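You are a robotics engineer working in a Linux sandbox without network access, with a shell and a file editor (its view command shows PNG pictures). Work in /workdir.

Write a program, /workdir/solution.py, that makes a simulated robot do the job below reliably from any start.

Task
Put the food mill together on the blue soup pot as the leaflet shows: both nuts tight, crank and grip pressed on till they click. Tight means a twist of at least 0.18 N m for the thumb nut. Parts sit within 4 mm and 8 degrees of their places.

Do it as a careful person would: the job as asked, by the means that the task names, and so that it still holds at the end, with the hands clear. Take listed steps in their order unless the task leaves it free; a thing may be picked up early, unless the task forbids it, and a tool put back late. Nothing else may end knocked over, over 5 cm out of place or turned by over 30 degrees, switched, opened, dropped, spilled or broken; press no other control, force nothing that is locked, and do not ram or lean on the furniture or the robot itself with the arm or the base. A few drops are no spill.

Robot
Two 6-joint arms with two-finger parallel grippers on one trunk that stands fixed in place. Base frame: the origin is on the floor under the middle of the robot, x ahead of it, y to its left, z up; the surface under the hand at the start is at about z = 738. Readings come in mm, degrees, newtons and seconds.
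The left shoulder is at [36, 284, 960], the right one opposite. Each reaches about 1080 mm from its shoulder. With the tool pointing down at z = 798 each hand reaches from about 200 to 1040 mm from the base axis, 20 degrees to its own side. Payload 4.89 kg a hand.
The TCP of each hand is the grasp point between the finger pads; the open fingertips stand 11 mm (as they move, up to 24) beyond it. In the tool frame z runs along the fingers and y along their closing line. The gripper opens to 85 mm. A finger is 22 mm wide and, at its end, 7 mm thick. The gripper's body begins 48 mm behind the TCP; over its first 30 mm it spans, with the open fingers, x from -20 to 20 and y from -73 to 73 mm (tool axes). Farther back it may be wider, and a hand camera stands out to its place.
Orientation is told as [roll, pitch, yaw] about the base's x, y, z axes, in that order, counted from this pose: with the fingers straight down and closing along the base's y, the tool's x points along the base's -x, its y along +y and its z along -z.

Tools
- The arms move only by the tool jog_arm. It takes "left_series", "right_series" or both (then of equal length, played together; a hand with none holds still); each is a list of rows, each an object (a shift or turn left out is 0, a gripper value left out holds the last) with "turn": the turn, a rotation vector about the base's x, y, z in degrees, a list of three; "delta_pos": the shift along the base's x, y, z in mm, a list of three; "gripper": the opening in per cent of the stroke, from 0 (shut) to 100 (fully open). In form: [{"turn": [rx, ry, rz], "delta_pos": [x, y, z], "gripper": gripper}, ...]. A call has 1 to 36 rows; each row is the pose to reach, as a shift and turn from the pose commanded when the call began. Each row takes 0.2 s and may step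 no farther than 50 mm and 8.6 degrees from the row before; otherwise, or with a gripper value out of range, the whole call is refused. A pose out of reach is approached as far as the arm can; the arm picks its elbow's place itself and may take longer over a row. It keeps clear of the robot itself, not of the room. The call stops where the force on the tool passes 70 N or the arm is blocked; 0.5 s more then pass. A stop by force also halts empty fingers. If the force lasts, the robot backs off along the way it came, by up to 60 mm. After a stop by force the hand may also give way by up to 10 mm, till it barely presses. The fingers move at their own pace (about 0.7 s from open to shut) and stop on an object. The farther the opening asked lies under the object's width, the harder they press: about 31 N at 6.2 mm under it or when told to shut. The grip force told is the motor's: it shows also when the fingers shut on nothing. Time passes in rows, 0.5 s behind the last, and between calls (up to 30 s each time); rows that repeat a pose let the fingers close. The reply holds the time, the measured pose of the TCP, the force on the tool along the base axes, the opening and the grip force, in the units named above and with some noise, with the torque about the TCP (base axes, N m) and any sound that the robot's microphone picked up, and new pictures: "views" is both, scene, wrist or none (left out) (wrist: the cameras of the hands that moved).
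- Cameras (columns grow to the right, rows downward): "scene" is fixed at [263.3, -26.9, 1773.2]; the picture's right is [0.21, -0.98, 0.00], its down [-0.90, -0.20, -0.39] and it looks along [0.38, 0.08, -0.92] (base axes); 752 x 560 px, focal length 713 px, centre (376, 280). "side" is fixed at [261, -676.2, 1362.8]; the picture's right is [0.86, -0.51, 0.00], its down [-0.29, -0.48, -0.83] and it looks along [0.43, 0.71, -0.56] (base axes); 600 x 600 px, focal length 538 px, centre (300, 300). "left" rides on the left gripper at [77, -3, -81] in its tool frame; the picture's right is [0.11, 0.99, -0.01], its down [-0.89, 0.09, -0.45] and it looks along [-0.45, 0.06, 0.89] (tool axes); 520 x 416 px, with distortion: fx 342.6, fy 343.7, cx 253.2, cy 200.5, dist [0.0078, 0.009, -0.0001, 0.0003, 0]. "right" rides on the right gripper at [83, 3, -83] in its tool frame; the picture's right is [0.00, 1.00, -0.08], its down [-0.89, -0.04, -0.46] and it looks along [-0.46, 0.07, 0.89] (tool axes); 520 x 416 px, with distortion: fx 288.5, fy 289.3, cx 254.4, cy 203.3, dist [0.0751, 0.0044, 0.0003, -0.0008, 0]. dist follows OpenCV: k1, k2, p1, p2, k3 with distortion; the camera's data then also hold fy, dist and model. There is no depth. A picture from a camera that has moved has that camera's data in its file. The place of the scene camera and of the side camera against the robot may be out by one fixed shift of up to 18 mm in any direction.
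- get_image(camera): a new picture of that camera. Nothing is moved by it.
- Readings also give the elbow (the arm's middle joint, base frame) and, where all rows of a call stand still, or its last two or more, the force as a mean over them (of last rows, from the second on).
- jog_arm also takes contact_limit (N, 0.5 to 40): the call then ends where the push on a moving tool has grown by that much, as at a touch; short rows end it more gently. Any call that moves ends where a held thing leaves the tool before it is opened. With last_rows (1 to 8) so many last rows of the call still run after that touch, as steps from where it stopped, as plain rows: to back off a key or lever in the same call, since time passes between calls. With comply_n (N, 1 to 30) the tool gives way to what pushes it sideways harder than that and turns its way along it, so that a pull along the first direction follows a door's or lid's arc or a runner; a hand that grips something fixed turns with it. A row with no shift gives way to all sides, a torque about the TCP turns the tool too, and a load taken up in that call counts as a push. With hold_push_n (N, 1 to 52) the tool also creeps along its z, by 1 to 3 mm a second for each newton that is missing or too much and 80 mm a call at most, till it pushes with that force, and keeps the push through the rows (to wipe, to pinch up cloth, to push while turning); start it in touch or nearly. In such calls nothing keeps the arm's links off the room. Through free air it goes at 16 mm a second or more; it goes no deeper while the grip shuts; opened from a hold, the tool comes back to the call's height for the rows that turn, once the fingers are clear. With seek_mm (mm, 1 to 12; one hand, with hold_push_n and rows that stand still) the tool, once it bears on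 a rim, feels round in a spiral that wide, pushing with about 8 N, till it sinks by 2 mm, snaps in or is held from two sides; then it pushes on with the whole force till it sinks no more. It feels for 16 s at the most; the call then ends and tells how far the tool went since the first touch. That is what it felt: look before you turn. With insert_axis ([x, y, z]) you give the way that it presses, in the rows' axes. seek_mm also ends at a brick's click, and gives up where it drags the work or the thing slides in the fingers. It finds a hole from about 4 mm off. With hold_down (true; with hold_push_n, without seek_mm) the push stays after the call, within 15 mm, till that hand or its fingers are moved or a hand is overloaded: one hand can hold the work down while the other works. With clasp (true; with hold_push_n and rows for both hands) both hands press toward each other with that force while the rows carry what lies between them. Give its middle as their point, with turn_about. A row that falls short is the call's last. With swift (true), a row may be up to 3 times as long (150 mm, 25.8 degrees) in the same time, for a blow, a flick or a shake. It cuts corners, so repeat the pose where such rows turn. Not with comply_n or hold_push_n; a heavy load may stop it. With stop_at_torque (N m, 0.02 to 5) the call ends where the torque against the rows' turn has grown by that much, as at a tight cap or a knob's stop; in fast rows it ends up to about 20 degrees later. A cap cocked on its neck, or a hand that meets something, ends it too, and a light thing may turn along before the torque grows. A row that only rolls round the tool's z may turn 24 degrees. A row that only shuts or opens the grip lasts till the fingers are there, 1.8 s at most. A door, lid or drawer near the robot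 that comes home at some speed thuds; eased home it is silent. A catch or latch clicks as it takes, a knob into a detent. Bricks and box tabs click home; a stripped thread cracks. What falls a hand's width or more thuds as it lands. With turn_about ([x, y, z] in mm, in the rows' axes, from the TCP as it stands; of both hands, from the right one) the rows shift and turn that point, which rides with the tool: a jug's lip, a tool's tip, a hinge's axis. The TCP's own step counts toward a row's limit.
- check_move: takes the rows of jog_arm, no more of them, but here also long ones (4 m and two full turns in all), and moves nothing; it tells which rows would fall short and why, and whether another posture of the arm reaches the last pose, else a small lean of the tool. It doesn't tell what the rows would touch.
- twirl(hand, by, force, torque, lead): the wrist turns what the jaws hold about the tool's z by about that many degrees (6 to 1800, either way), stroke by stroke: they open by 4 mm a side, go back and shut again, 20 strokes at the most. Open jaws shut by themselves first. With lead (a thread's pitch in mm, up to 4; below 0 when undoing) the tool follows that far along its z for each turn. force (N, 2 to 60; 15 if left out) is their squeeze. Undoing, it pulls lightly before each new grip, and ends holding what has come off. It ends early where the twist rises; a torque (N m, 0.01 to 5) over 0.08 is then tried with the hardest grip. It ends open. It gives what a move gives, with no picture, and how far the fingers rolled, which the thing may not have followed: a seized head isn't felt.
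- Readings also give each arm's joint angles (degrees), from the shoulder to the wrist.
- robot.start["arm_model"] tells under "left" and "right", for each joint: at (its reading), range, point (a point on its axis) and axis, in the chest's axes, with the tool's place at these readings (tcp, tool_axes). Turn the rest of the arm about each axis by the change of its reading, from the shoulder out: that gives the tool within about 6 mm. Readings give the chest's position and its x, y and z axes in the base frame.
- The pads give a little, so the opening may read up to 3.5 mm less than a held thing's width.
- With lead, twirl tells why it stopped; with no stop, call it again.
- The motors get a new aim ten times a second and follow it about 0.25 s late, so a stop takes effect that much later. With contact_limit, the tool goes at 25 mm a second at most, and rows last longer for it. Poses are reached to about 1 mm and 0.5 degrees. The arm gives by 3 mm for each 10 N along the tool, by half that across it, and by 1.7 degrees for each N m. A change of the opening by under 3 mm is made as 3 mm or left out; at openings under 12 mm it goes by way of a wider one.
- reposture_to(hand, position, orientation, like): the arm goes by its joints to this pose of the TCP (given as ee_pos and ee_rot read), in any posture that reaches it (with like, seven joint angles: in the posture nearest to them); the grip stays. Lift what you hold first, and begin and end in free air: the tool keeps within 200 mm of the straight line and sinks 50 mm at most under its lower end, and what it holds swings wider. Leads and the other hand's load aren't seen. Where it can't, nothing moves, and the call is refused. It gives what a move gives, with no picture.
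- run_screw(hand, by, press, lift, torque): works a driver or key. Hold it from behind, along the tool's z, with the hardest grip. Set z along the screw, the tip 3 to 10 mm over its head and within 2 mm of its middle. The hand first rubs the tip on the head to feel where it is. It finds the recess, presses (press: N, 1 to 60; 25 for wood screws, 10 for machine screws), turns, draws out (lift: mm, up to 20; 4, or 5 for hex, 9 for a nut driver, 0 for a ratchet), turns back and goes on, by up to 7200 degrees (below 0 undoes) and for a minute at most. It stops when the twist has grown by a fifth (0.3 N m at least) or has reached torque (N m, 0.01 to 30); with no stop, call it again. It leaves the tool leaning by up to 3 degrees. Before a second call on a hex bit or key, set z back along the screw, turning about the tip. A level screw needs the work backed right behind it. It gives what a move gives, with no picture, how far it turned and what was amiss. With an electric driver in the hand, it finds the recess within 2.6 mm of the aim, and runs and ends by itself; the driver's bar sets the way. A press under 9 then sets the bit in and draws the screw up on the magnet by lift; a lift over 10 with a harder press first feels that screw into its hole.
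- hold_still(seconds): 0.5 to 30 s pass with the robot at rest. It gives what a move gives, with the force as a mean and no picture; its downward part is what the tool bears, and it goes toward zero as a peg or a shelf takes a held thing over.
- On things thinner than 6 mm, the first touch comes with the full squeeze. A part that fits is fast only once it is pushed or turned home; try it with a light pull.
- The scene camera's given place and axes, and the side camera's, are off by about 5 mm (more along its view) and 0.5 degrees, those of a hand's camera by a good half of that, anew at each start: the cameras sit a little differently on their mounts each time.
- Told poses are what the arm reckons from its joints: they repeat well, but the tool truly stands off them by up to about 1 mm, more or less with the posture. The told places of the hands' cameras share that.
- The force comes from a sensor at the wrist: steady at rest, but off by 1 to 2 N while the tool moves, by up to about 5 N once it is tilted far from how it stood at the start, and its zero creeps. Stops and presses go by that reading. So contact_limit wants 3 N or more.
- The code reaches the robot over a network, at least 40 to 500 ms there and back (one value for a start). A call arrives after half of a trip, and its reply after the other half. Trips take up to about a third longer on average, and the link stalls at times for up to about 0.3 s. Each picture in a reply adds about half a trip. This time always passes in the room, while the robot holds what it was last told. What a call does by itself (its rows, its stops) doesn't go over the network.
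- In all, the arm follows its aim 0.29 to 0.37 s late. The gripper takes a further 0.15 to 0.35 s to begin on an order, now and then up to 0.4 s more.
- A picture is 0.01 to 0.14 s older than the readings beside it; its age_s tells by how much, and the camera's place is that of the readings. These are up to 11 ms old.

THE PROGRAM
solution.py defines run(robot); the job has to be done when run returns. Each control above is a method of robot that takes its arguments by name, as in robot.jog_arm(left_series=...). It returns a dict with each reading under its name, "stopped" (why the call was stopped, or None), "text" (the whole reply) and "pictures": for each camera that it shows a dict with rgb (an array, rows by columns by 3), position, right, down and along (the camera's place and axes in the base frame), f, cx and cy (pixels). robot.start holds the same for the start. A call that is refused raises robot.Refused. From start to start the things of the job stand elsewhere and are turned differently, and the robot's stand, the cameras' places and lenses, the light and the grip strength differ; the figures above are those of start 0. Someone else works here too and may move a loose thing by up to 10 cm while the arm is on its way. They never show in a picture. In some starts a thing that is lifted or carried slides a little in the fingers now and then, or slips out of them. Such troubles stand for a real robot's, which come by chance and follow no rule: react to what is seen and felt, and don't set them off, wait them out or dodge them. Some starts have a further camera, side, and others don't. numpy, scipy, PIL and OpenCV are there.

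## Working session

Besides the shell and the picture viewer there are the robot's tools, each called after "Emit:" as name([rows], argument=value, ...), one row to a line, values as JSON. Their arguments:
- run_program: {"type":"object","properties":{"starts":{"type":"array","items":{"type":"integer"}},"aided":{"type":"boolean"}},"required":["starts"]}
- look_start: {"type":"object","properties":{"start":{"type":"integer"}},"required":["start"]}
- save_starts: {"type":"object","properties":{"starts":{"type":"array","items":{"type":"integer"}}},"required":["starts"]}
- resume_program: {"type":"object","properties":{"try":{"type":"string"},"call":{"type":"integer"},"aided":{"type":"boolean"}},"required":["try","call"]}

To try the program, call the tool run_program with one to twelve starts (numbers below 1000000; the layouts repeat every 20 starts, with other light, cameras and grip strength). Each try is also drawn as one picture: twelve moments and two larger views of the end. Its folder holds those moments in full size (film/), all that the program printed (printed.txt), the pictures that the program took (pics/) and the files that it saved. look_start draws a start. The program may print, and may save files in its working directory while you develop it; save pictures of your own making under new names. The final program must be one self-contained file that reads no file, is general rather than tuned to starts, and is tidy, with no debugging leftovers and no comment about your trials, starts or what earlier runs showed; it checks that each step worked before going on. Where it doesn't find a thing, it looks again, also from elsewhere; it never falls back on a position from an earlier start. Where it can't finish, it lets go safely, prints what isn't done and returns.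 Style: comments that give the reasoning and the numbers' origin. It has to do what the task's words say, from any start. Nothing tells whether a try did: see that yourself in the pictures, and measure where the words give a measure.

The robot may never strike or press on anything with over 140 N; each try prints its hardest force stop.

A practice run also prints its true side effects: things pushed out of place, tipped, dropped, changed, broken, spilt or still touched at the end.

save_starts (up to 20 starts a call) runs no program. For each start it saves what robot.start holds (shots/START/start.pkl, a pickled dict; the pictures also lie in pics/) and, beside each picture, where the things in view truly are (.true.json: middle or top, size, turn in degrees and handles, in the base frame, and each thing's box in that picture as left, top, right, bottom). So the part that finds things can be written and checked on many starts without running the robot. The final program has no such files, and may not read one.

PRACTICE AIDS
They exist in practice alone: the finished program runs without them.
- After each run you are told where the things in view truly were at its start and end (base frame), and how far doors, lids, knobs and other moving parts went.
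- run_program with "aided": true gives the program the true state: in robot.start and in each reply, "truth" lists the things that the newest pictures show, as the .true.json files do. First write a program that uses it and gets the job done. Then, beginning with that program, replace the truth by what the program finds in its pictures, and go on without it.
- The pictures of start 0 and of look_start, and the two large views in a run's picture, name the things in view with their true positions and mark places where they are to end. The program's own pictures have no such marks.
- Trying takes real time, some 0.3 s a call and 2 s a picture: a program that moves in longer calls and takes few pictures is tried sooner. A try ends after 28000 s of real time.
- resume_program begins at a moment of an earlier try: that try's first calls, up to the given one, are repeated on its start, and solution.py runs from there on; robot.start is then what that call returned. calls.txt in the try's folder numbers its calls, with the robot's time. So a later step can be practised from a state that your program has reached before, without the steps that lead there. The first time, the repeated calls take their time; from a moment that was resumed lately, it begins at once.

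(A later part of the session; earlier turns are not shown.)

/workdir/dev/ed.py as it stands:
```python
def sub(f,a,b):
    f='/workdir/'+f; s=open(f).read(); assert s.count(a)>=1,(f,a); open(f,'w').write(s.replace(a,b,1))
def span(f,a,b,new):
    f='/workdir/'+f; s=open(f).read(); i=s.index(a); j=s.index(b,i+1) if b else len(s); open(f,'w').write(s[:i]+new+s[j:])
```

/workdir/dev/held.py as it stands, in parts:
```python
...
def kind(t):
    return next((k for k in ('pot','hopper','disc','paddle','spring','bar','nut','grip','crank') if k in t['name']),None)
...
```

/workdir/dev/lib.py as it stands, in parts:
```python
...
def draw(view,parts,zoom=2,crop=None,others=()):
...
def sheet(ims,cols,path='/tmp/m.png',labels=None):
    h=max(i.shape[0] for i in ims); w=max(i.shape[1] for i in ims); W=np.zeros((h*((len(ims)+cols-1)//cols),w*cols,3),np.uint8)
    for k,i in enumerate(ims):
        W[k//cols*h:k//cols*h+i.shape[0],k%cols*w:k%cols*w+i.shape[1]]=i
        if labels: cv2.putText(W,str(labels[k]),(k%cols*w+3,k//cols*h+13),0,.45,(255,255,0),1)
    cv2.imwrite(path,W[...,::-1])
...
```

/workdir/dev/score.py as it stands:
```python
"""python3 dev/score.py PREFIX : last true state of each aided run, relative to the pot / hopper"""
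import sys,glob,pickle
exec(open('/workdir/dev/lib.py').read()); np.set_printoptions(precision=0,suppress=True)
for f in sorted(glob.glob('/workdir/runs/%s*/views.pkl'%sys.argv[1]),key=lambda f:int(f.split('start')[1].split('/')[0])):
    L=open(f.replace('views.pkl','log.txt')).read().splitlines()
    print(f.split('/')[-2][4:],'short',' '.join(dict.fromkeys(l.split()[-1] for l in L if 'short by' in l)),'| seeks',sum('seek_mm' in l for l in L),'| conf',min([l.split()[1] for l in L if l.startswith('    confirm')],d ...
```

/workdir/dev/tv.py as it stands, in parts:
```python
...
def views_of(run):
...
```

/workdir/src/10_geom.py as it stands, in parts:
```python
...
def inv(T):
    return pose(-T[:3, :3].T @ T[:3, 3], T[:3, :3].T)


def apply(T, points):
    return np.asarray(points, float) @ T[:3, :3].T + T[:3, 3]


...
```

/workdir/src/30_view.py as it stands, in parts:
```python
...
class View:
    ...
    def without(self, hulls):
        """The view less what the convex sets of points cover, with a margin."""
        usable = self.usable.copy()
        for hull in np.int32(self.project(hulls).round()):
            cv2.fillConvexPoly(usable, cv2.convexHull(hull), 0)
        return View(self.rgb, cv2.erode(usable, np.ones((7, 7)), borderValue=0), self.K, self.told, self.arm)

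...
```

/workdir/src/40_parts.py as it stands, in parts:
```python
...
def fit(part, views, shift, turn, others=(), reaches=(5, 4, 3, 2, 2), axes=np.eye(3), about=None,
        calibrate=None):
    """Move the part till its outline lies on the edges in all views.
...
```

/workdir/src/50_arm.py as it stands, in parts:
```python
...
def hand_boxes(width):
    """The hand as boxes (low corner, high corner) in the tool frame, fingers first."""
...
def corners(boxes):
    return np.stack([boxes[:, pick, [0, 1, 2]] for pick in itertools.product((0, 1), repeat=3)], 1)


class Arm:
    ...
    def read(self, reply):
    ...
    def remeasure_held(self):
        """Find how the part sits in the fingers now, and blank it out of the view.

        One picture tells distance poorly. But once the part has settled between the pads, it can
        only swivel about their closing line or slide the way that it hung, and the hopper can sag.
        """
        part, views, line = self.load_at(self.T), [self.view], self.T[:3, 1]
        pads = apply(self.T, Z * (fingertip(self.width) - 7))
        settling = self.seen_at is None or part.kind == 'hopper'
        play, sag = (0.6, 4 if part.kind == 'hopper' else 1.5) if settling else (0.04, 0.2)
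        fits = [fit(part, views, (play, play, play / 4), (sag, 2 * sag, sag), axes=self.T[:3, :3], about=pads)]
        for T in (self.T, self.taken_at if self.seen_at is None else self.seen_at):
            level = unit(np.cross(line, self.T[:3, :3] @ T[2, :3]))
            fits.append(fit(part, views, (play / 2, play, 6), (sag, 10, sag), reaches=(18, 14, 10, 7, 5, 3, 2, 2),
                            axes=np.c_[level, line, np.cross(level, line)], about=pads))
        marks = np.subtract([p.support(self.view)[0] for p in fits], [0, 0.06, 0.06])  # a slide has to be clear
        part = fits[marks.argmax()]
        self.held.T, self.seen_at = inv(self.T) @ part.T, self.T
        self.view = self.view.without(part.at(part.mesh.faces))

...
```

Emit:
run_program(starts=[105,113,114,115,116,117,118,107], aided=true)

```text
start 105: the program ran to its end; ended at 1712 s after 566 calls; force stops 0; side effects: none; picture: runs/021_start105/film.png
truly, at the start (base frame, mm): blue soup pot middle [547.0, 139.0, 770.0], turned -99.0 degrees; mill hopper middle [605.0, 430.0, 780.0], turned -109.0 degrees; sieve disc middle [666.0, -22.0, 753.0], turned -53.0 degrees; mill paddle middle [749.0, -174.0, 784.0], turned -33.0 degrees; mill spring middle [469.0, 314.0, 756.0], turned -26.0 degrees; bridge bar middle [502.0, -265.0, 746.0], turned -87.0 degrees; thumb nut middle [492.0, -37.0, 750.0], turned 4.0 degrees; thumb nut middle [548.0, -269.0, 740.0], turned 94.0 degrees; mill crank middle [633.0, -283.0, 745.0], turned -177.0 degrees; red crank grip middle [479.0, 365.0, 755.0], turned -81.0 degrees; beech board middle [593.0, 385.0, 738.0], turned -88.0 degrees; cherry board middle [618.0, -110.0, 738.0], turned -81.0 degrees; food mill leaflet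 middle [897.0, 125.0, 857.0], turned -88.0 degrees
truly, at the end (base frame, mm): blue soup pot middle [547.0, 139.0, 770.0], turned -98.0 degrees; mill hopper middle [516.0, 143.0, 816.0], turned -98.0 degrees; sieve disc middle [547.0, 138.0, 791.0], turned -50.0 degrees; mill paddle middle [547.0, 139.0, 825.0], turned 76.0 degrees; mill spring middle [547.0, 139.0, 822.0], turned -116.0 degrees; bridge bar middle [547.0, 138.0, 841.0], turned 81.0 degrees; thumb nut middle [560.0, 227.0, 853.0], turned 165.0 degrees; thumb nut middle [534.0, 50.0, 853.0], turned -23.0 degrees; mill crank middle [543.0, 113.0, 868.0], turned -98.0 degrees; red crank grip middle [540.0, 84.0, 884.0], turned 138.0 degrees; beech board middle [593.0, 385.0, 738.0], turned -88.0 degrees
Trying again: the paddle has slipped out of the fingers.
Trying again: the nut has slipped out of the fingers.
SUM done 9 calls 566 pics 143 cpu 105

start 113: the program ran to its end; ended at 1325 s after 491 calls; force stops 0; side effects: none; picture: runs/021_start113/film.png
truly, at the start (base frame, mm): blue soup pot middle [643.0, -82.0, 781.0], turned 147.0 degrees; mill hopper middle [808.0, 274.0, 792.0], turned -2.0 degrees; sieve disc middle [819.0, -258.0, 764.0], turned -150.0 degrees; mill paddle middle [885.0, -445.0, 791.0], turned -165.0 degrees; mill spring middle [656.0, 310.0, 767.0], turned 61.0 degrees; bridge bar middle [709.0, -346.0, 758.0], turned 68.0 degrees; thumb nut middle [582.0, -346.0, 761.0], turned -136.0 degrees; thumb nut middle [672.0, -325.0, 761.0], turned -76.0 degrees; mill crank middle [581.0, -255.0, 763.0], turned -131.0 degrees; red crank grip middle [621.0, 211.0, 766.0], turned 106.0 degrees; cherry board middle [722.0, -332.0, 749.0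], turned -102.0 degrees; beech board middle [760.0, 237.0, 749.0], turned -92.0 degrees
truly, at the end (base frame, mm): blue soup pot middle [644.0, -82.0, 781.0], turned 147.0 degrees; mill hopper middle [658.0, -55.0, 828.0], turned 148.0 degrees; sieve disc middle [642.0, -82.0, 803.0], turned -143.0 degrees; mill paddle middle [642.0, -82.0, 838.0], turned 148.0 degrees; mill spring middle [642.0, -82.0, 834.0], turned 16.0 degrees; bridge bar middle [641.0, -82.0, 854.0], turned -33.0 degrees; thumb nut middle [718.0, -130.0, 866.0], turned -154.0 degrees; thumb nut middle [565.0, -33.0, 866.0], turned -98.0 degrees; mill crank middle [620.0, -67.0, 881.0], turned 144.0 degrees; red crank grip middle [597.0, -50.0, 897.0], turned 141.0 degrees
SUM done 9 calls 491 pics 124 cpu 103

start 114: the program ran to its end; ended at 1392 s after 519 calls; force stops 0; side effects: none; picture: runs/021_start114/film.png
truly, at the start (base frame, mm): blue soup pot middle [734.0, 105.0, 774.0], turned -80.0 degrees; mill hopper middle [723.0, 402.0, 785.0], turned -160.0 degrees; sieve disc middle [609.0, -240.0, 758.0], turned -111.0 degrees; mill paddle middle [854.0, -286.0, 785.0], turned -55.0 degrees; mill spring middle [584.0, 463.0, 761.0], turned -35.0 degrees; bridge bar middle [719.0, -150.0, 753.0], turned 140.0 degrees; thumb nut middle [613.0, -93.0, 755.0], turned 4.0 degrees; thumb nut middle [765.0, -314.0, 745.0], turned -152.0 degrees; mill crank middle [781.0, -91.0, 760.0], turned -29.0 degrees; red crank grip middle [582.0, 324.0, 761.0], turned 58.0 degrees; beech board middle [715.0, 389.0, 743.0], turned -95.0 degrees; cherry board middle [752.0, -140.0, 743.0], turned -90.0 degrees
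truly, at the end (base frame, mm): blue soup pot middle [734.0, 104.0, 774.0], turned -79.0 degrees; mill hopper middle [763.0, 108.0, 819.0], turned 101.0 degrees; sieve disc middle [734.0, 102.0, 795.0], turned -96.0 degrees; mill paddle middle [734.0, 101.0, 829.0], turned -77.0 degrees; mill spring middle [734.0, 102.0, 825.0], turned -75.0 degrees; bridge bar middle [733.0, 102.0, 844.0], turned -79.0 degrees; thumb nut middle [750.0, 16.0, 856.0], turned 45.0 degrees; thumb nut middle [716.0, 189.0, 856.0], turned -103.0 degrees; mill crank middle [729.0, 127.0, 870.0], turned 101.0 degrees; red crank grip middle [724.0, 155.0, 886.0], turned 44.0 degrees
Trying again: the bar has slipped out of the fingers.
SUM done 9 calls 519 pics 129 cpu 86

start 115: the program ran to its end; ended at 1242 s after 472 calls; force stops 0; side effects: none; picture: runs/021_start115/film.png
truly, at the start (base frame, mm): blue soup pot middle [738.0, 12.0, 778.0], turned -156.0 degrees; mill hopper middle [767.0, 266.0, 789.0], turned 86.0 degrees; sieve disc middle [844.0, -206.0, 761.0], turned -64.0 degrees; mill paddle middle [820.0, -382.0, 793.0], turned -28.0 degrees; mill spring middle [622.0, 311.0, 764.0], turned 162.0 degrees; bridge bar middle [638.0, -208.0, 756.0], turned -177.0 degrees; thumb nut middle [598.0, -285.0, 758.0], turned -166.0 degrees; thumb nut middle [583.0, -428.0, 748.0], turned 53.0 degrees; mill crank middle [646.0, -326.0, 763.0], turned -24.0 degrees; red crank grip middle [619.0, 177.0, 764.0], turned 34.0 degrees; beech board middle [741.0, 284.0, 746.0], turned -90.0 degrees; cherry board middle [740.0, -258.0, 746.0], turned -96.0 degrees
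truly, at the end (base frame, mm): blue soup pot middle [739.0, 11.0, 778.0], turned -156.0 degrees; mill hopper middle [752.0, -17.0, 824.0], turned 25.0 degrees; sieve disc middle [739.0, 10.0, 799.0], turned -41.0 degrees; mill paddle middle [739.0, 10.0, 834.0], turned 24.0 degrees; mill spring middle [741.0, 10.0, 830.0], turned 141.0 degrees; bridge bar middle [740.0, 12.0, 849.0], turned -156.0 degrees; thumb nut middle [821.0, 49.0, 862.0], turned -72.0 degrees; thumb nut middle [657.0, -26.0, 862.0], turned -108.0 degrees; mill crank middle [763.0, 22.0, 876.0], turned 25.0 degrees; red crank grip middle [789.0, 33.0, 893.0], turned 82.0 degrees
SUM done 9 calls 472 pics 121 cpu 73

start 116: the program ran to its end; ended at 1563 s after 592 calls; force stops 0; side effects: none; picture: runs/021_start116/film.png
truly, at the start (base frame, mm): blue soup pot middle [707.0, -12.0, 770.0], turned -111.0 degrees; mill hopper middle [782.0, 342.0, 781.0], turned -108.0 degrees; sieve disc middle [777.0, -185.0, 755.0], turned 90.0 degrees; mill paddle middle [692.0, -418.0, 775.0], turned -1.0 degrees; mill spring middle [634.0, 379.0, 758.0], turned 28.0 degrees; bridge bar middle [791.0, -412.0, 746.0], turned 88.0 degrees; thumb nut middle [705.0, -171.0, 752.0], turned -164.0 degrees; thumb nut middle [576.0, -171.0, 752.0], turned 15.0 degrees; mill crank middle [603.0, -369.0, 757.0], turned 121.0 degrees; red crank grip middle [608.0, 269.0, 757.0], turned 86.0 degrees; cherry board middle [711.0, -251.0, 740.0], turned -90.0 degrees; beech board middle [752.0, 306.0, 740.0], turned -115.0 degrees
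truly, at the end (base frame, mm): blue soup pot middle [707.0, -11.0, 770.0], turned -110.0 degrees; mill hopper middle [678.0, -1.0, 814.0], turned -110.0 degrees; sieve disc middle [707.0, -10.0, 790.0], turned 115.0 degrees; mill paddle middle [708.0, -10.0, 823.0], turned 71.0 degrees; mill spring middle [708.0, -11.0, 820.0], turned -1.0 degrees; bridge bar middle [706.0, -11.0, 838.0], turned -110.0 degrees; thumb nut middle [678.0, -92.0, 850.0], turned 57.0 degrees; thumb nut middle [735.0, 70.0, 850.0], turned -75.0 degrees; mill crank middle [699.0, -34.0, 864.0], turned -109.0 degrees; red crank grip middle [690.0, -60.0, 879.0], turned 152.0 degrees
Trying again: the spring does not go onto its seat.
SUM done 9 calls 592 pics 151 cpu 139

start 117: the program ran to its end; ended at 1333 s after 485 calls; force stops 0; side effects: none; picture: runs/021_start117/film.png
truly, at the start (base frame, mm): blue soup pot middle [743.0, 15.0, 767.0], turned -86.0 degrees; mill hopper middle [778.0, 266.0, 779.0], turned -30.0 degrees; sieve disc middle [846.0, -144.0, 752.0], turned 67.0 degrees; mill paddle middle [909.0, -262.0, 783.0], turned -12.0 degrees; mill spring middle [602.0, 380.0, 744.0], turned 7.0 degrees; bridge bar middle [756.0, -239.0, 747.0], turned 90.0 degrees; thumb nut middle [895.0, -401.0, 738.0], turned 132.0 degrees; thumb nut middle [705.0, -401.0, 738.0], turned -135.0 degrees; mill crank middle [675.0, -192.0, 754.0], turned -103.0 degrees; red crank grip middle [554.0, 300.0, 744.0], turned -26.0 degrees; beech board middle [763.0, 286.0, 736.0], turned -92.0 degrees; cherry board middle [764.0, -241.0, 736.0], turned -85.0 degrees
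truly, at the end (base frame, mm): blue soup pot middle [743.0, 18.0, 767.0], turned -86.0 degrees; mill hopper middle [713.0, 15.0, 812.0], turned -86.0 degrees; sieve disc middle [744.0, 16.0, 788.0], turned 77.0 degrees; mill paddle middle [744.0, 17.0, 821.0], turned 104.0 degrees; mill spring middle [743.0, 18.0, 818.0], turned -22.0 degrees; bridge bar middle [743.0, 16.0, 837.0], turned 94.0 degrees; thumb nut middle [749.0, -70.0, 848.0], turned 148.0 degrees; thumb nut middle [737.0, 104.0, 848.0], turned -42.0 degrees; mill crank middle [746.0, -9.0, 863.0], turned -85.0 degrees; red crank grip middle [749.0, -36.0, 879.0], turned 9.0 degrees
SUM done 9 calls 485 pics 124 cpu 80

start 118: the program ran to its end; ended at 1336 s after 473 calls; force stops 0; side effects: none; picture: runs/021_start118/film.png
truly, at the start (base frame, mm): blue soup pot middle [683.0, -100.0, 776.0], turned 9.0 degrees; mill hopper middle [675.0, 189.0, 787.0], turned 120.0 degrees; sieve disc middle [618.0, -256.0, 759.0], turned 2.0 degrees; mill paddle middle [783.0, -479.0, 785.0], turned -4.0 degrees; mill spring middle [654.0, 312.0, 762.0], turned 41.0 degrees; bridge bar middle [494.0, -342.0, 753.0], turned 151.0 degrees; thumb nut middle [702.0, -363.0, 756.0], turned 111.0 degrees; thumb nut middle [564.0, -486.0, 746.0], turned 74.0 degrees; mill crank middle [501.0, -486.0, 751.0], turned -78.0 degrees; red crank grip middle [519.0, 196.0, 762.0], turned -46.0 degrees; beech board middle [643.0, 199.0, 744.0], turned -90.0 degrees; cherry board middle [634.0, -324.0, 744.0], turned -96.0 degrees
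truly, at the end (base frame, mm): blue soup pot middle [686.0, -102.0, 776.0], turned 10.0 degrees; mill hopper middle [681.0, -72.0, 822.0], turned -170.0 degrees; sieve disc middle [688.0, -103.0, 797.0], turned 24.0 degrees; mill paddle middle [688.0, -102.0, 831.0], turned 17.0 degrees; mill spring middle [689.0, -102.0, 828.0], turned 23.0 degrees; bridge bar middle [687.0, -103.0, 847.0], turned -170.0 degrees; thumb nut middle [775.0, -88.0, 859.0], turned 85.0 degrees; thumb nut middle [598.0, -118.0, 859.0], turned 81.0 degrees; mill crank middle [663.0, -109.0, 874.0], turned -167.0 degrees; red crank grip middle [635.0, -115.0, 890.0], turned 43.0 degrees
SUM done 9 calls 473 pics 121 cpu 98

start 107: the program ran to its end; ended at 1343 s after 466 calls; force stops 0; side effects: none; picture: runs/021_start107/film.png
truly, at the start (base frame, mm): blue soup pot middle [699.0, 32.0, 781.0], turned -17.0 degrees; mill hopper middle [777.0, 315.0, 792.0], turned -83.0 degrees; sieve disc middle [783.0, -225.0, 763.0], turned 87.0 degrees; mill paddle middle [787.0, -378.0, 796.0], turned -45.0 degrees; mill spring middle [659.0, 409.0, 766.0], turned 118.0 degrees; bridge bar middle [686.0, -248.0, 757.0], turned -54.0 degrees; thumb nut middle [568.0, -202.0, 760.0], turned -4.0 degrees; thumb nut middle [544.0, -391.0, 750.0], turned -118.0 degrees; mill crank middle [604.0, -324.0, 765.0], turned -168.0 degrees; red crank grip middle [633.0, 274.0, 766.0], turned 162.0 degrees; cherry board middle [706.0, -264.0, 747.0], turned -96.0 degrees; beech board middle [758.0, 291.0, 747.0], turned -95.0 degrees
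truly, at the end (base frame, mm): blue soup pot middle [699.0, 32.0, 781.0], turned -16.0 degrees; mill hopper middle [709.0, 63.0, 828.0], turned 163.0 degrees; sieve disc middle [700.0, 33.0, 802.0], turned 97.0 degrees; mill paddle middle [700.0, 33.0, 838.0], turned -18.0 degrees; mill spring middle [700.0, 32.0, 835.0], turned 72.0 degrees; bridge bar middle [699.0, 32.0, 855.0], turned -16.0 degrees; thumb nut middle [610.0, 59.0, 867.0], turned -85.0 degrees; thumb nut middle [789.0, 6.0, 867.0], turned -171.0 degrees; mill crank middle [674.0, 40.0, 882.0], turned 165.0 degrees; red crank grip middle [646.0, 47.0, 899.0], turned 170.0 degrees
SUM done 9 calls 466 pics 121 cpu 84
```

```bash
cd /workdir && python3 dev/score.py 021; grep -h "turns" runs/021_*/log.txt | awk '{printf "%s/%d/%s  ", $(NF-2), NF-2, $NF}'; echo; awk '/^PLACE.*spring/{c++} c==1' runs/021_start116/log.txt | grep -v "limit': 7}" | sed 's/ (left hand): the force on the tool changed by as muc//; s/jog_arm//' | cut -c1-140 | head -32
```

```text
start105 short 1.4 -0.1 1.2 59.0 42.5 59.8 47.4 61.1 48.9 -0.5 1.1 1.0 0.7 -0.2 | seeks 3 | conf 0.75/1.91 | 2.6/4.5 1.5/2.3 0.1/0.2
start107 short 0.6 2.5 2.8 1.5 -0.1 -0.0 0.4 9.7 1.3 0.5 | seeks 1 | conf 0.70/1.92 | 2.3/1.0 0.3/0.0
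start113 short 1.7 2.0 1.2 0.1 0.5 8.6 -0.2 1.1 | seeks 1 | conf 0.68/2.00 | 1.1/6.5 2.6/0.2 2.6/1.1
start114 short 4.3 2.5 1.6 1.3 1.1 3.1 2.2 0.7 0.9 | seeks 0 | conf 0.77/1.99 | 2.3/8.2 3.1/0.2 0.3/0.2
start115 short 1.1 1.4 1.0 1.2 3.1 3.4 | seeks 0 | conf 0.70/1.93 | 1.8/7.2 0.3/0.4
start116 short 2.9 1.3 0.8 60.0 48.8 51.9 40.3 42.8 51.6 42.2 2.6 1.0 0.6 11.5 | seeks 5 | conf 0.75/1.90 | 3.1/6.9 2.3/0.2 0.8/0.0
start117 short 0.8 7.8 -1.9 1.8 2.4 2.0 1.3 1.6 9.4 1.7 | seeks 2 | conf 0.76/1.86 | 2.4/5.0 1.7/0.3 0.6/0.3
start118 short 1.0 1.3 0.9 2.1 2.8 1.2 1.8 15.7 | seeks 1 | conf 0.71/1.98 | 3.3/5.8 0.4/0.4
0.27/2/5  0.31/5/5  0.29/3/4  0.29/3/4  0.30/10/5  0.31/5/5  0.27/8/6  0.29/8/6  0.32/5/6  0.32/2/6  0.26/4/5  0.33/9/5  0.31/2/5  0.27/5/5  0.33/6/6  0.26/4/6  
PLACE #173 t=0 cpu=96 spring
LOCATE #173 t=0 cpu=96 spring[633.2 378.4 747.5] y-95.3 t0.0
    refit #176 hopper [708.7 -11.6] -110.6 d [0. 0.] 0.0 0.00/0.00
    inspect spring[634.5 379.2 745.8] y-93.4 t0.0 0.83
    plan left cost 9 lean 0
TAKE #182 t=0 cpu=99 left spring[634.5 379.2 745.8] y-93.4 t0.0
    follow #185 spring True d [-0.2  0.3  0. ] [ 0. -0.  0.] 0.85/1.00
      #186  {'contact_limit': 5} ->   pos [634.5, 379.3, 777.0] F [0.1, 0.4, 0.7] w 28.9 
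      #188  {'contact_limit': 12} ->   pos [634.3, 379.5, 802.4] F [0.3, 0.4, -0.3] w 16.4 
    held #189 spring shift [-0.2  0.3 -0. ] turn [ 0.3 -2.2 -0. ] sup 0.72/0.50
INSERT #189 t=0 cpu=99 left
    held #191 spring shift [-0. -0. -0.] turn [-0. -0.  0.] sup 0.76/0.53
    held #193 spring shift [-0.2 -0.  -0.3] turn [-0. -6. -0.] sup 0.82/0.53
    refit #193 hopper [709.6  -9.9] -111.0 d [0.9 1.7] -0.4 0.70/1.18
    follow #193 paddle True d [-0.6 -0.8  0. ] [ 0.  0. -1.] 0.84/1.00 0.66/1.00
    held #197 spring shift [-0.2 -0.  -1. ] turn [ 0.  -8.1 -0. ] sup 0.82/0.55
    refit #197 hopper [708.5 -11.2] -111.0 d [-1.1 -1.3] -0.0 0.74/0.63
    follow #197 paddle True d [0.8 0.6 0. ] [0. 0. 0.] 0.84/0.76
      #199  {'contact_limit': 4} -> stopped in row 4h  pos [713.1, -12.8, 895.9] F [1.6, 1.0, 0.0] w 16.4 {'stopped in row 4 (left hand)': "
    short by 60.0
      #200  {'hold_push_n': 6, 'seek_mm': 3, 'insert_axis': [0, 0, -1]} -> stopped in row 4 (left hand): it sank and bears again, or is held
    short by 48.8
      #201  {'contact_limit': 20} ->   pos [715.9, -13.6, 951.1] F [1.2, 1.5, -1.1] w 16.4 
    held #203 spring shift [-2.1  0.   7.2] turn [-0.   2.3 -0. ] sup 0.91/0.57
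    held #206 spring shift [ 0. -0.  0.] turn [-0.   0.1 -0. ] sup 0.85/0.53
    refit #206 hopper [709.5 -10.1] -110.8 d [1.  1.1] 0.1 0.63/1.19
    follow #206 paddle True d [-0.8 -0.7  0. ] [ 0.   0.  -0.9] 0.82/0.91 0.72/1.00
    held #210 spring shift [-0. -0.  0.] turn [-0.  0.  0.] sup 0.83/0.54
    refit #210 hopper [708.6 -11.4] -110.8 d [-0.9 -1.4] 0.1 0.79/0.63
    follow #210 paddle True d [0.7 0.9 0. ] [0. 0. 0.] 0.81/0.66
      #212  {'contact_limit': 4} -> stopped in row 9h  pos [712.4, -12.4, 895.5] F [1.1, 1.3, 0.6] w 16.4 {'stopped in row 9 (left hand)': "
    short by 51.9
```

```bash
cd /workdir && cat dev/held.py; cat > /tmp/t.py <<'EOF'
__name__='x'
exec(open('/workdir/dev/tv.py').read())
ims=[];lab=[]
for run in ('021_start116','021_start105','021_start113'):
    for v in [v for v in views_of(run) if v.held and v.held.kind=='spring'][:4]:
        v.usable=np.ones_like(v.usable); w=v.without(apply(v.tool,corners(hand_boxes(v.width)[:7])))
        t=[t for t in v.truth if kind(t)=='spring'][0]
        ims.append(draw(w,[v.held],3,330)); lab.append('%d t%d/%d e%s'%(v.call,v.held.tilt,t['tilt'],apply(inv(v.tool),v.held.centre)-apply(inv(v.tool),t['centre'])))
sheet(ims,4,'/tmp/v.png',lab)
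EOF
python3 /tmp/t.py
```

```text
"""python3 dev/held.py RUN... : the held part's true place in the tool frame against the believed one."""
import sys,pickle
sys.path.insert(0,'/workdir'); from build import source
exec(source()); np.set_printoptions(precision=1,suppress=True)
def kind(t):
    return next((k for k in ('pot','hopper','disc','paddle','spring','bar','nut','grip','crank') if k in t['name']),None)
for r in sys.argv[1:]:
    d=pickle.load(open('/workdir/runs/%s/views.pkl'%r,'rb'))
    for v in d['views']:
        a=v['state']['arms'][v['side']=='right']
        if not a['held']: continue
        p=Part(*a['held']); p=p.posed(v['tool']@p.T)
        ts=[t for t in v['truth'] if kind(t)==p.kind]
        if not ts: continue
        t=min(ts,key=lambda t:norm(t['centre']-p.centre))
        e=(t['centre']-p.centre)
        if norm(e)>2.2 or abs(t['tilt']-p.tilt)>4: print(r[4:],v['call'],p.kind,'err tool',e@v['tool'][:3,:3],'tilt',t['tilt'],'%.0f'%p.tilt)
```

View /tmp/v.png

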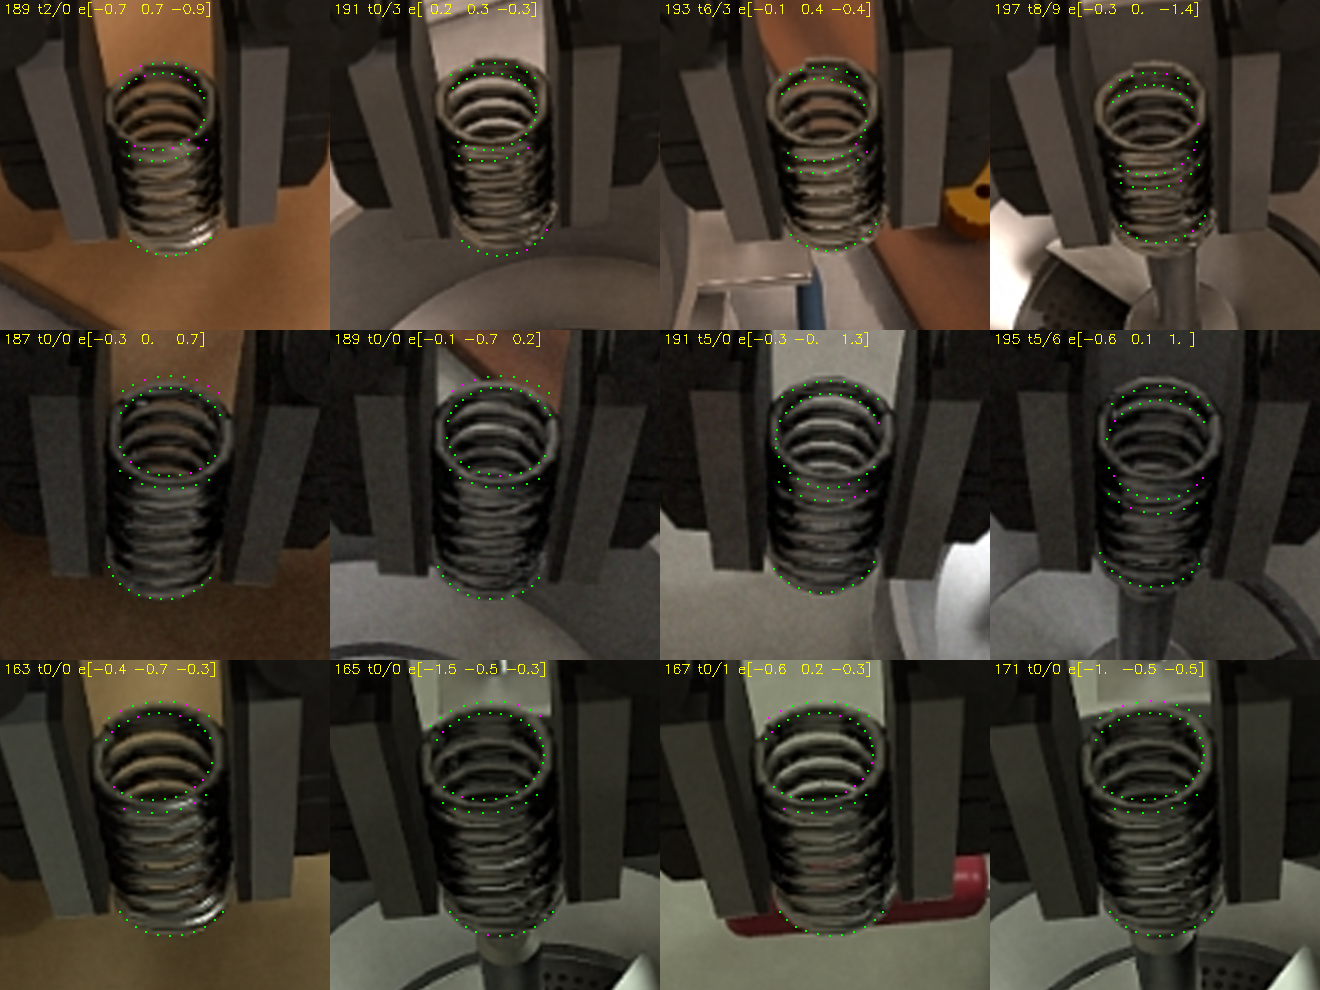

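```bash
cd /workdir && cat > /tmp/e.py <<'EOF'
exec(open('/workdir/dev/ed.py').read())
f='src/50_arm.py'
sub(f,"""        fits = [fit(part, views, (play, play, play / 4), (sag, 2 * sag, sag),""","""        swivel, margin = 10, 0.06  # a slide has to fit clearly better
        if part.kind == 'spring':  # any coil can pass for its end; being held at its middle, it has no cause to turn
            sag, swivel, margin = sag / 3, 0.3, 0.12
        fits = [fit(part, views, (play, play, play / 4), (sag, 2 * sag, sag),""")
sub(f,"(sag, 10, sag), reaches=(18, 14, 10, 7, 5, 3, 2, 2),","(sag, swivel, sag), (), (18, 14, 10, 7, 5, 3, 2, 2),")
sub(f,"[0, 0.06, 0.06])  # a slide has to be clear","[0, margin, margin])")
EOF
python3 /tmp/e.py; python3 dev/held.py $(ls runs | grep ^021) | grep -v spring; for n in 107 113 117 118 116; do grep -B4 "seek_mm" runs/021_start$n/log.txt | grep -E "follow|refit" | tail -2 | cut -c1-100; done
```

```text
start105 70 hopper err tool [ 2.1 -1.4  0.2] tilt 0 1
start105 101 disc err tool [ 1.1  0.7 -1.8] tilt 3 2
start105 105 disc err tool [ 1.6 -0.2 -2.1] tilt 1 0
start105 448 crank err tool [ 0.8 -0.2 -2.2] tilt 3 5
start105 451 crank err tool [ 1.7 -0.9 -2.7] tilt 7 8
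start105 497 grip err tool [-1.  -0.1  0.1] tilt 82 78
start107 64 hopper err tool [ 3.9 -0.4 -0.4] tilt 1 1
start107 67 hopper err tool [ 3.6 -0.5 -0.8] tilt 1 1
start107 71 hopper err tool [ 3.7 -0.4 -0.5] tilt 0 0
start107 138 paddle err tool [-1.4  0.5  1.9] tilt 0 0
start113 374 crank err tool [ 2.1 -0.7 -1.4] tilt 4 3
start114 67 hopper err tool [-1.7 -0.5  2.6] tilt 1 1
start114 71 hopper err tool [-1.8 -0.5  2.3] tilt 1 0
start114 451 grip err tool [-0.5 -0.3 -0.7] tilt 83 79
start115 235 nut err tool [-1.6 -0.5  1.7] tilt 1 2
start116 72 hopper err tool [ 0.1 -1.1  2.4] tilt 0 0
start116 338 nut err tool [-1.1  0.2  1. ] tilt 1 5
start117 413 grip err tool [-2.1 -0.3  1.3] tilt 82 78
start117 415 grip err tool [-1.4 -1.3  2.5] tilt 4 0
start117 421 grip err tool [-0.7 -1.8  2.1] tilt 4 0
start118 415 grip err tool [-0.3  0.5 -1.5] tilt 83 71
start118 417 grip err tool [-1.5  0.5 -1.6] tilt 11 0
start118 419 grip err tool [-3.3 -0.4  0.6] tilt 12 2
start118 423 grip err tool [-1.7  0.3 -1.3] tilt 13 3
    refit #368 hopper [698.5  29.3] 166.7 d [-0.5  0.8] 0.1 0.63/0.57
    follow #368 paddle True d [0. 0. 0.] [0. 0. 0.] 0.73/0.41
    refit #378 hopper [643.4 -84.2] 138.9 d [0.1 1.3] -0.1 0.68/0.46
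    follow #378 paddle True d [0. 0. 0.] [0. 0. 0.] 0.57/0.39
    refit #369 hopper [741.3  19.5] -92.7 d [ 0.9 -0.7] -0.4 0.76/0.52
    follow #369 paddle True d [0. 0. 0.] [0. 0. 0.] 0.66/0.36
    refit #423 hopper [ 686.6 -100.2] -176.3 d [0.3 0.3] -0.1 0.92/0.14
    follow #423 crank True d [0. 0. 0.] [0. 0. 0.] 0.78/0.07
    refit #526 hopper [705.1  -8.4] -115.2 d [-0.4  0.9] 0.2 0.83/0.35
    follow #526 crank True d [0.8 0.  0. ] [0. 0. 0.] 0.79/0.97
```

```bash
cd /workdir && wc -l src/* && cat build.py
```

```text
   93 src/10_geom.py
  158 src/20_shapes.py
  132 src/30_view.py
  326 src/40_parts.py
  223 src/50_arm.py
  122 src/60_room.py
  124 src/70_plan.py
  340 src/80_bench.py
  443 src/90_job.py
 1961 total
import glob,sys,ast,builtins,symtable
def source(): return ''.join(open(f).read() for f in sorted(glob.glob('/workdir/src/*.py')))
def lint(s):
    top=symtable.symtable(s,'s','exec'); have={x.get_name() for x in top.get_symbols() if x.is_assigned() or x.is_imported() or x.is_namespace()}; used=set()
    def walk(t):
        for x in t.get_symbols():
            if x.is_referenced() and (x.is_global() or t is top): used.add(x.get_name())
        for c in t.get_children(): walk(c)
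    walk(top); tree=ast.parse(s)
    attrs={n.attr for n in ast.walk(tree) if isinstance(n,ast.Attribute) and isinstance(n.ctx,ast.Load)}
    defs={f.name for c in tree.body if isinstance(c,ast.ClassDef) for f in c.body if isinstance(f,ast.FunctionDef)}|{n.attr for n in ast.walk(tree) if isinstance(n,ast.Attribute) and isinstance(n.ctx,ast.Store)}
    mine={n.attr for n in ast.walk(tree) if isinstance(n,ast.Attribute) and isinstance(n.value,ast.Name) and n.value.id in('self','arm','job','part')}
    loc=[]
    for f in ast.walk(tree):
        if isinstance(f,ast.FunctionDef):
            N=[n for n in ast.walk(f) if isinstance(n,ast.Name)]; ld={n.id for n in N if isinstance(n.ctx,ast.Load)}
            loc+=[f.name+'.'+x for x in ({n.id for n in N}|{a.arg for a in f.args.args})-ld-{'_','self'}]
    for k,v in (('UNDEFINED',(used-have-{'self'}-set(dir(builtins)))|(mine-defs-{'ROOMY'})),('unused',(have-used-{'run'})|(defs-attrs-{'__init__'})|set(loc)),('long',[i+1 for i,l in enumerate(s.splitlines()) if len(l)>120])):
        if v: print(k,v)
if __name__=='__main__':
    s=source(); lint(s)
    for f in sys.argv[1:]: s+=open(f).read()
    open('/workdir/solution.py','w').write(s); print(len(s.splitlines()),'lines')
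```

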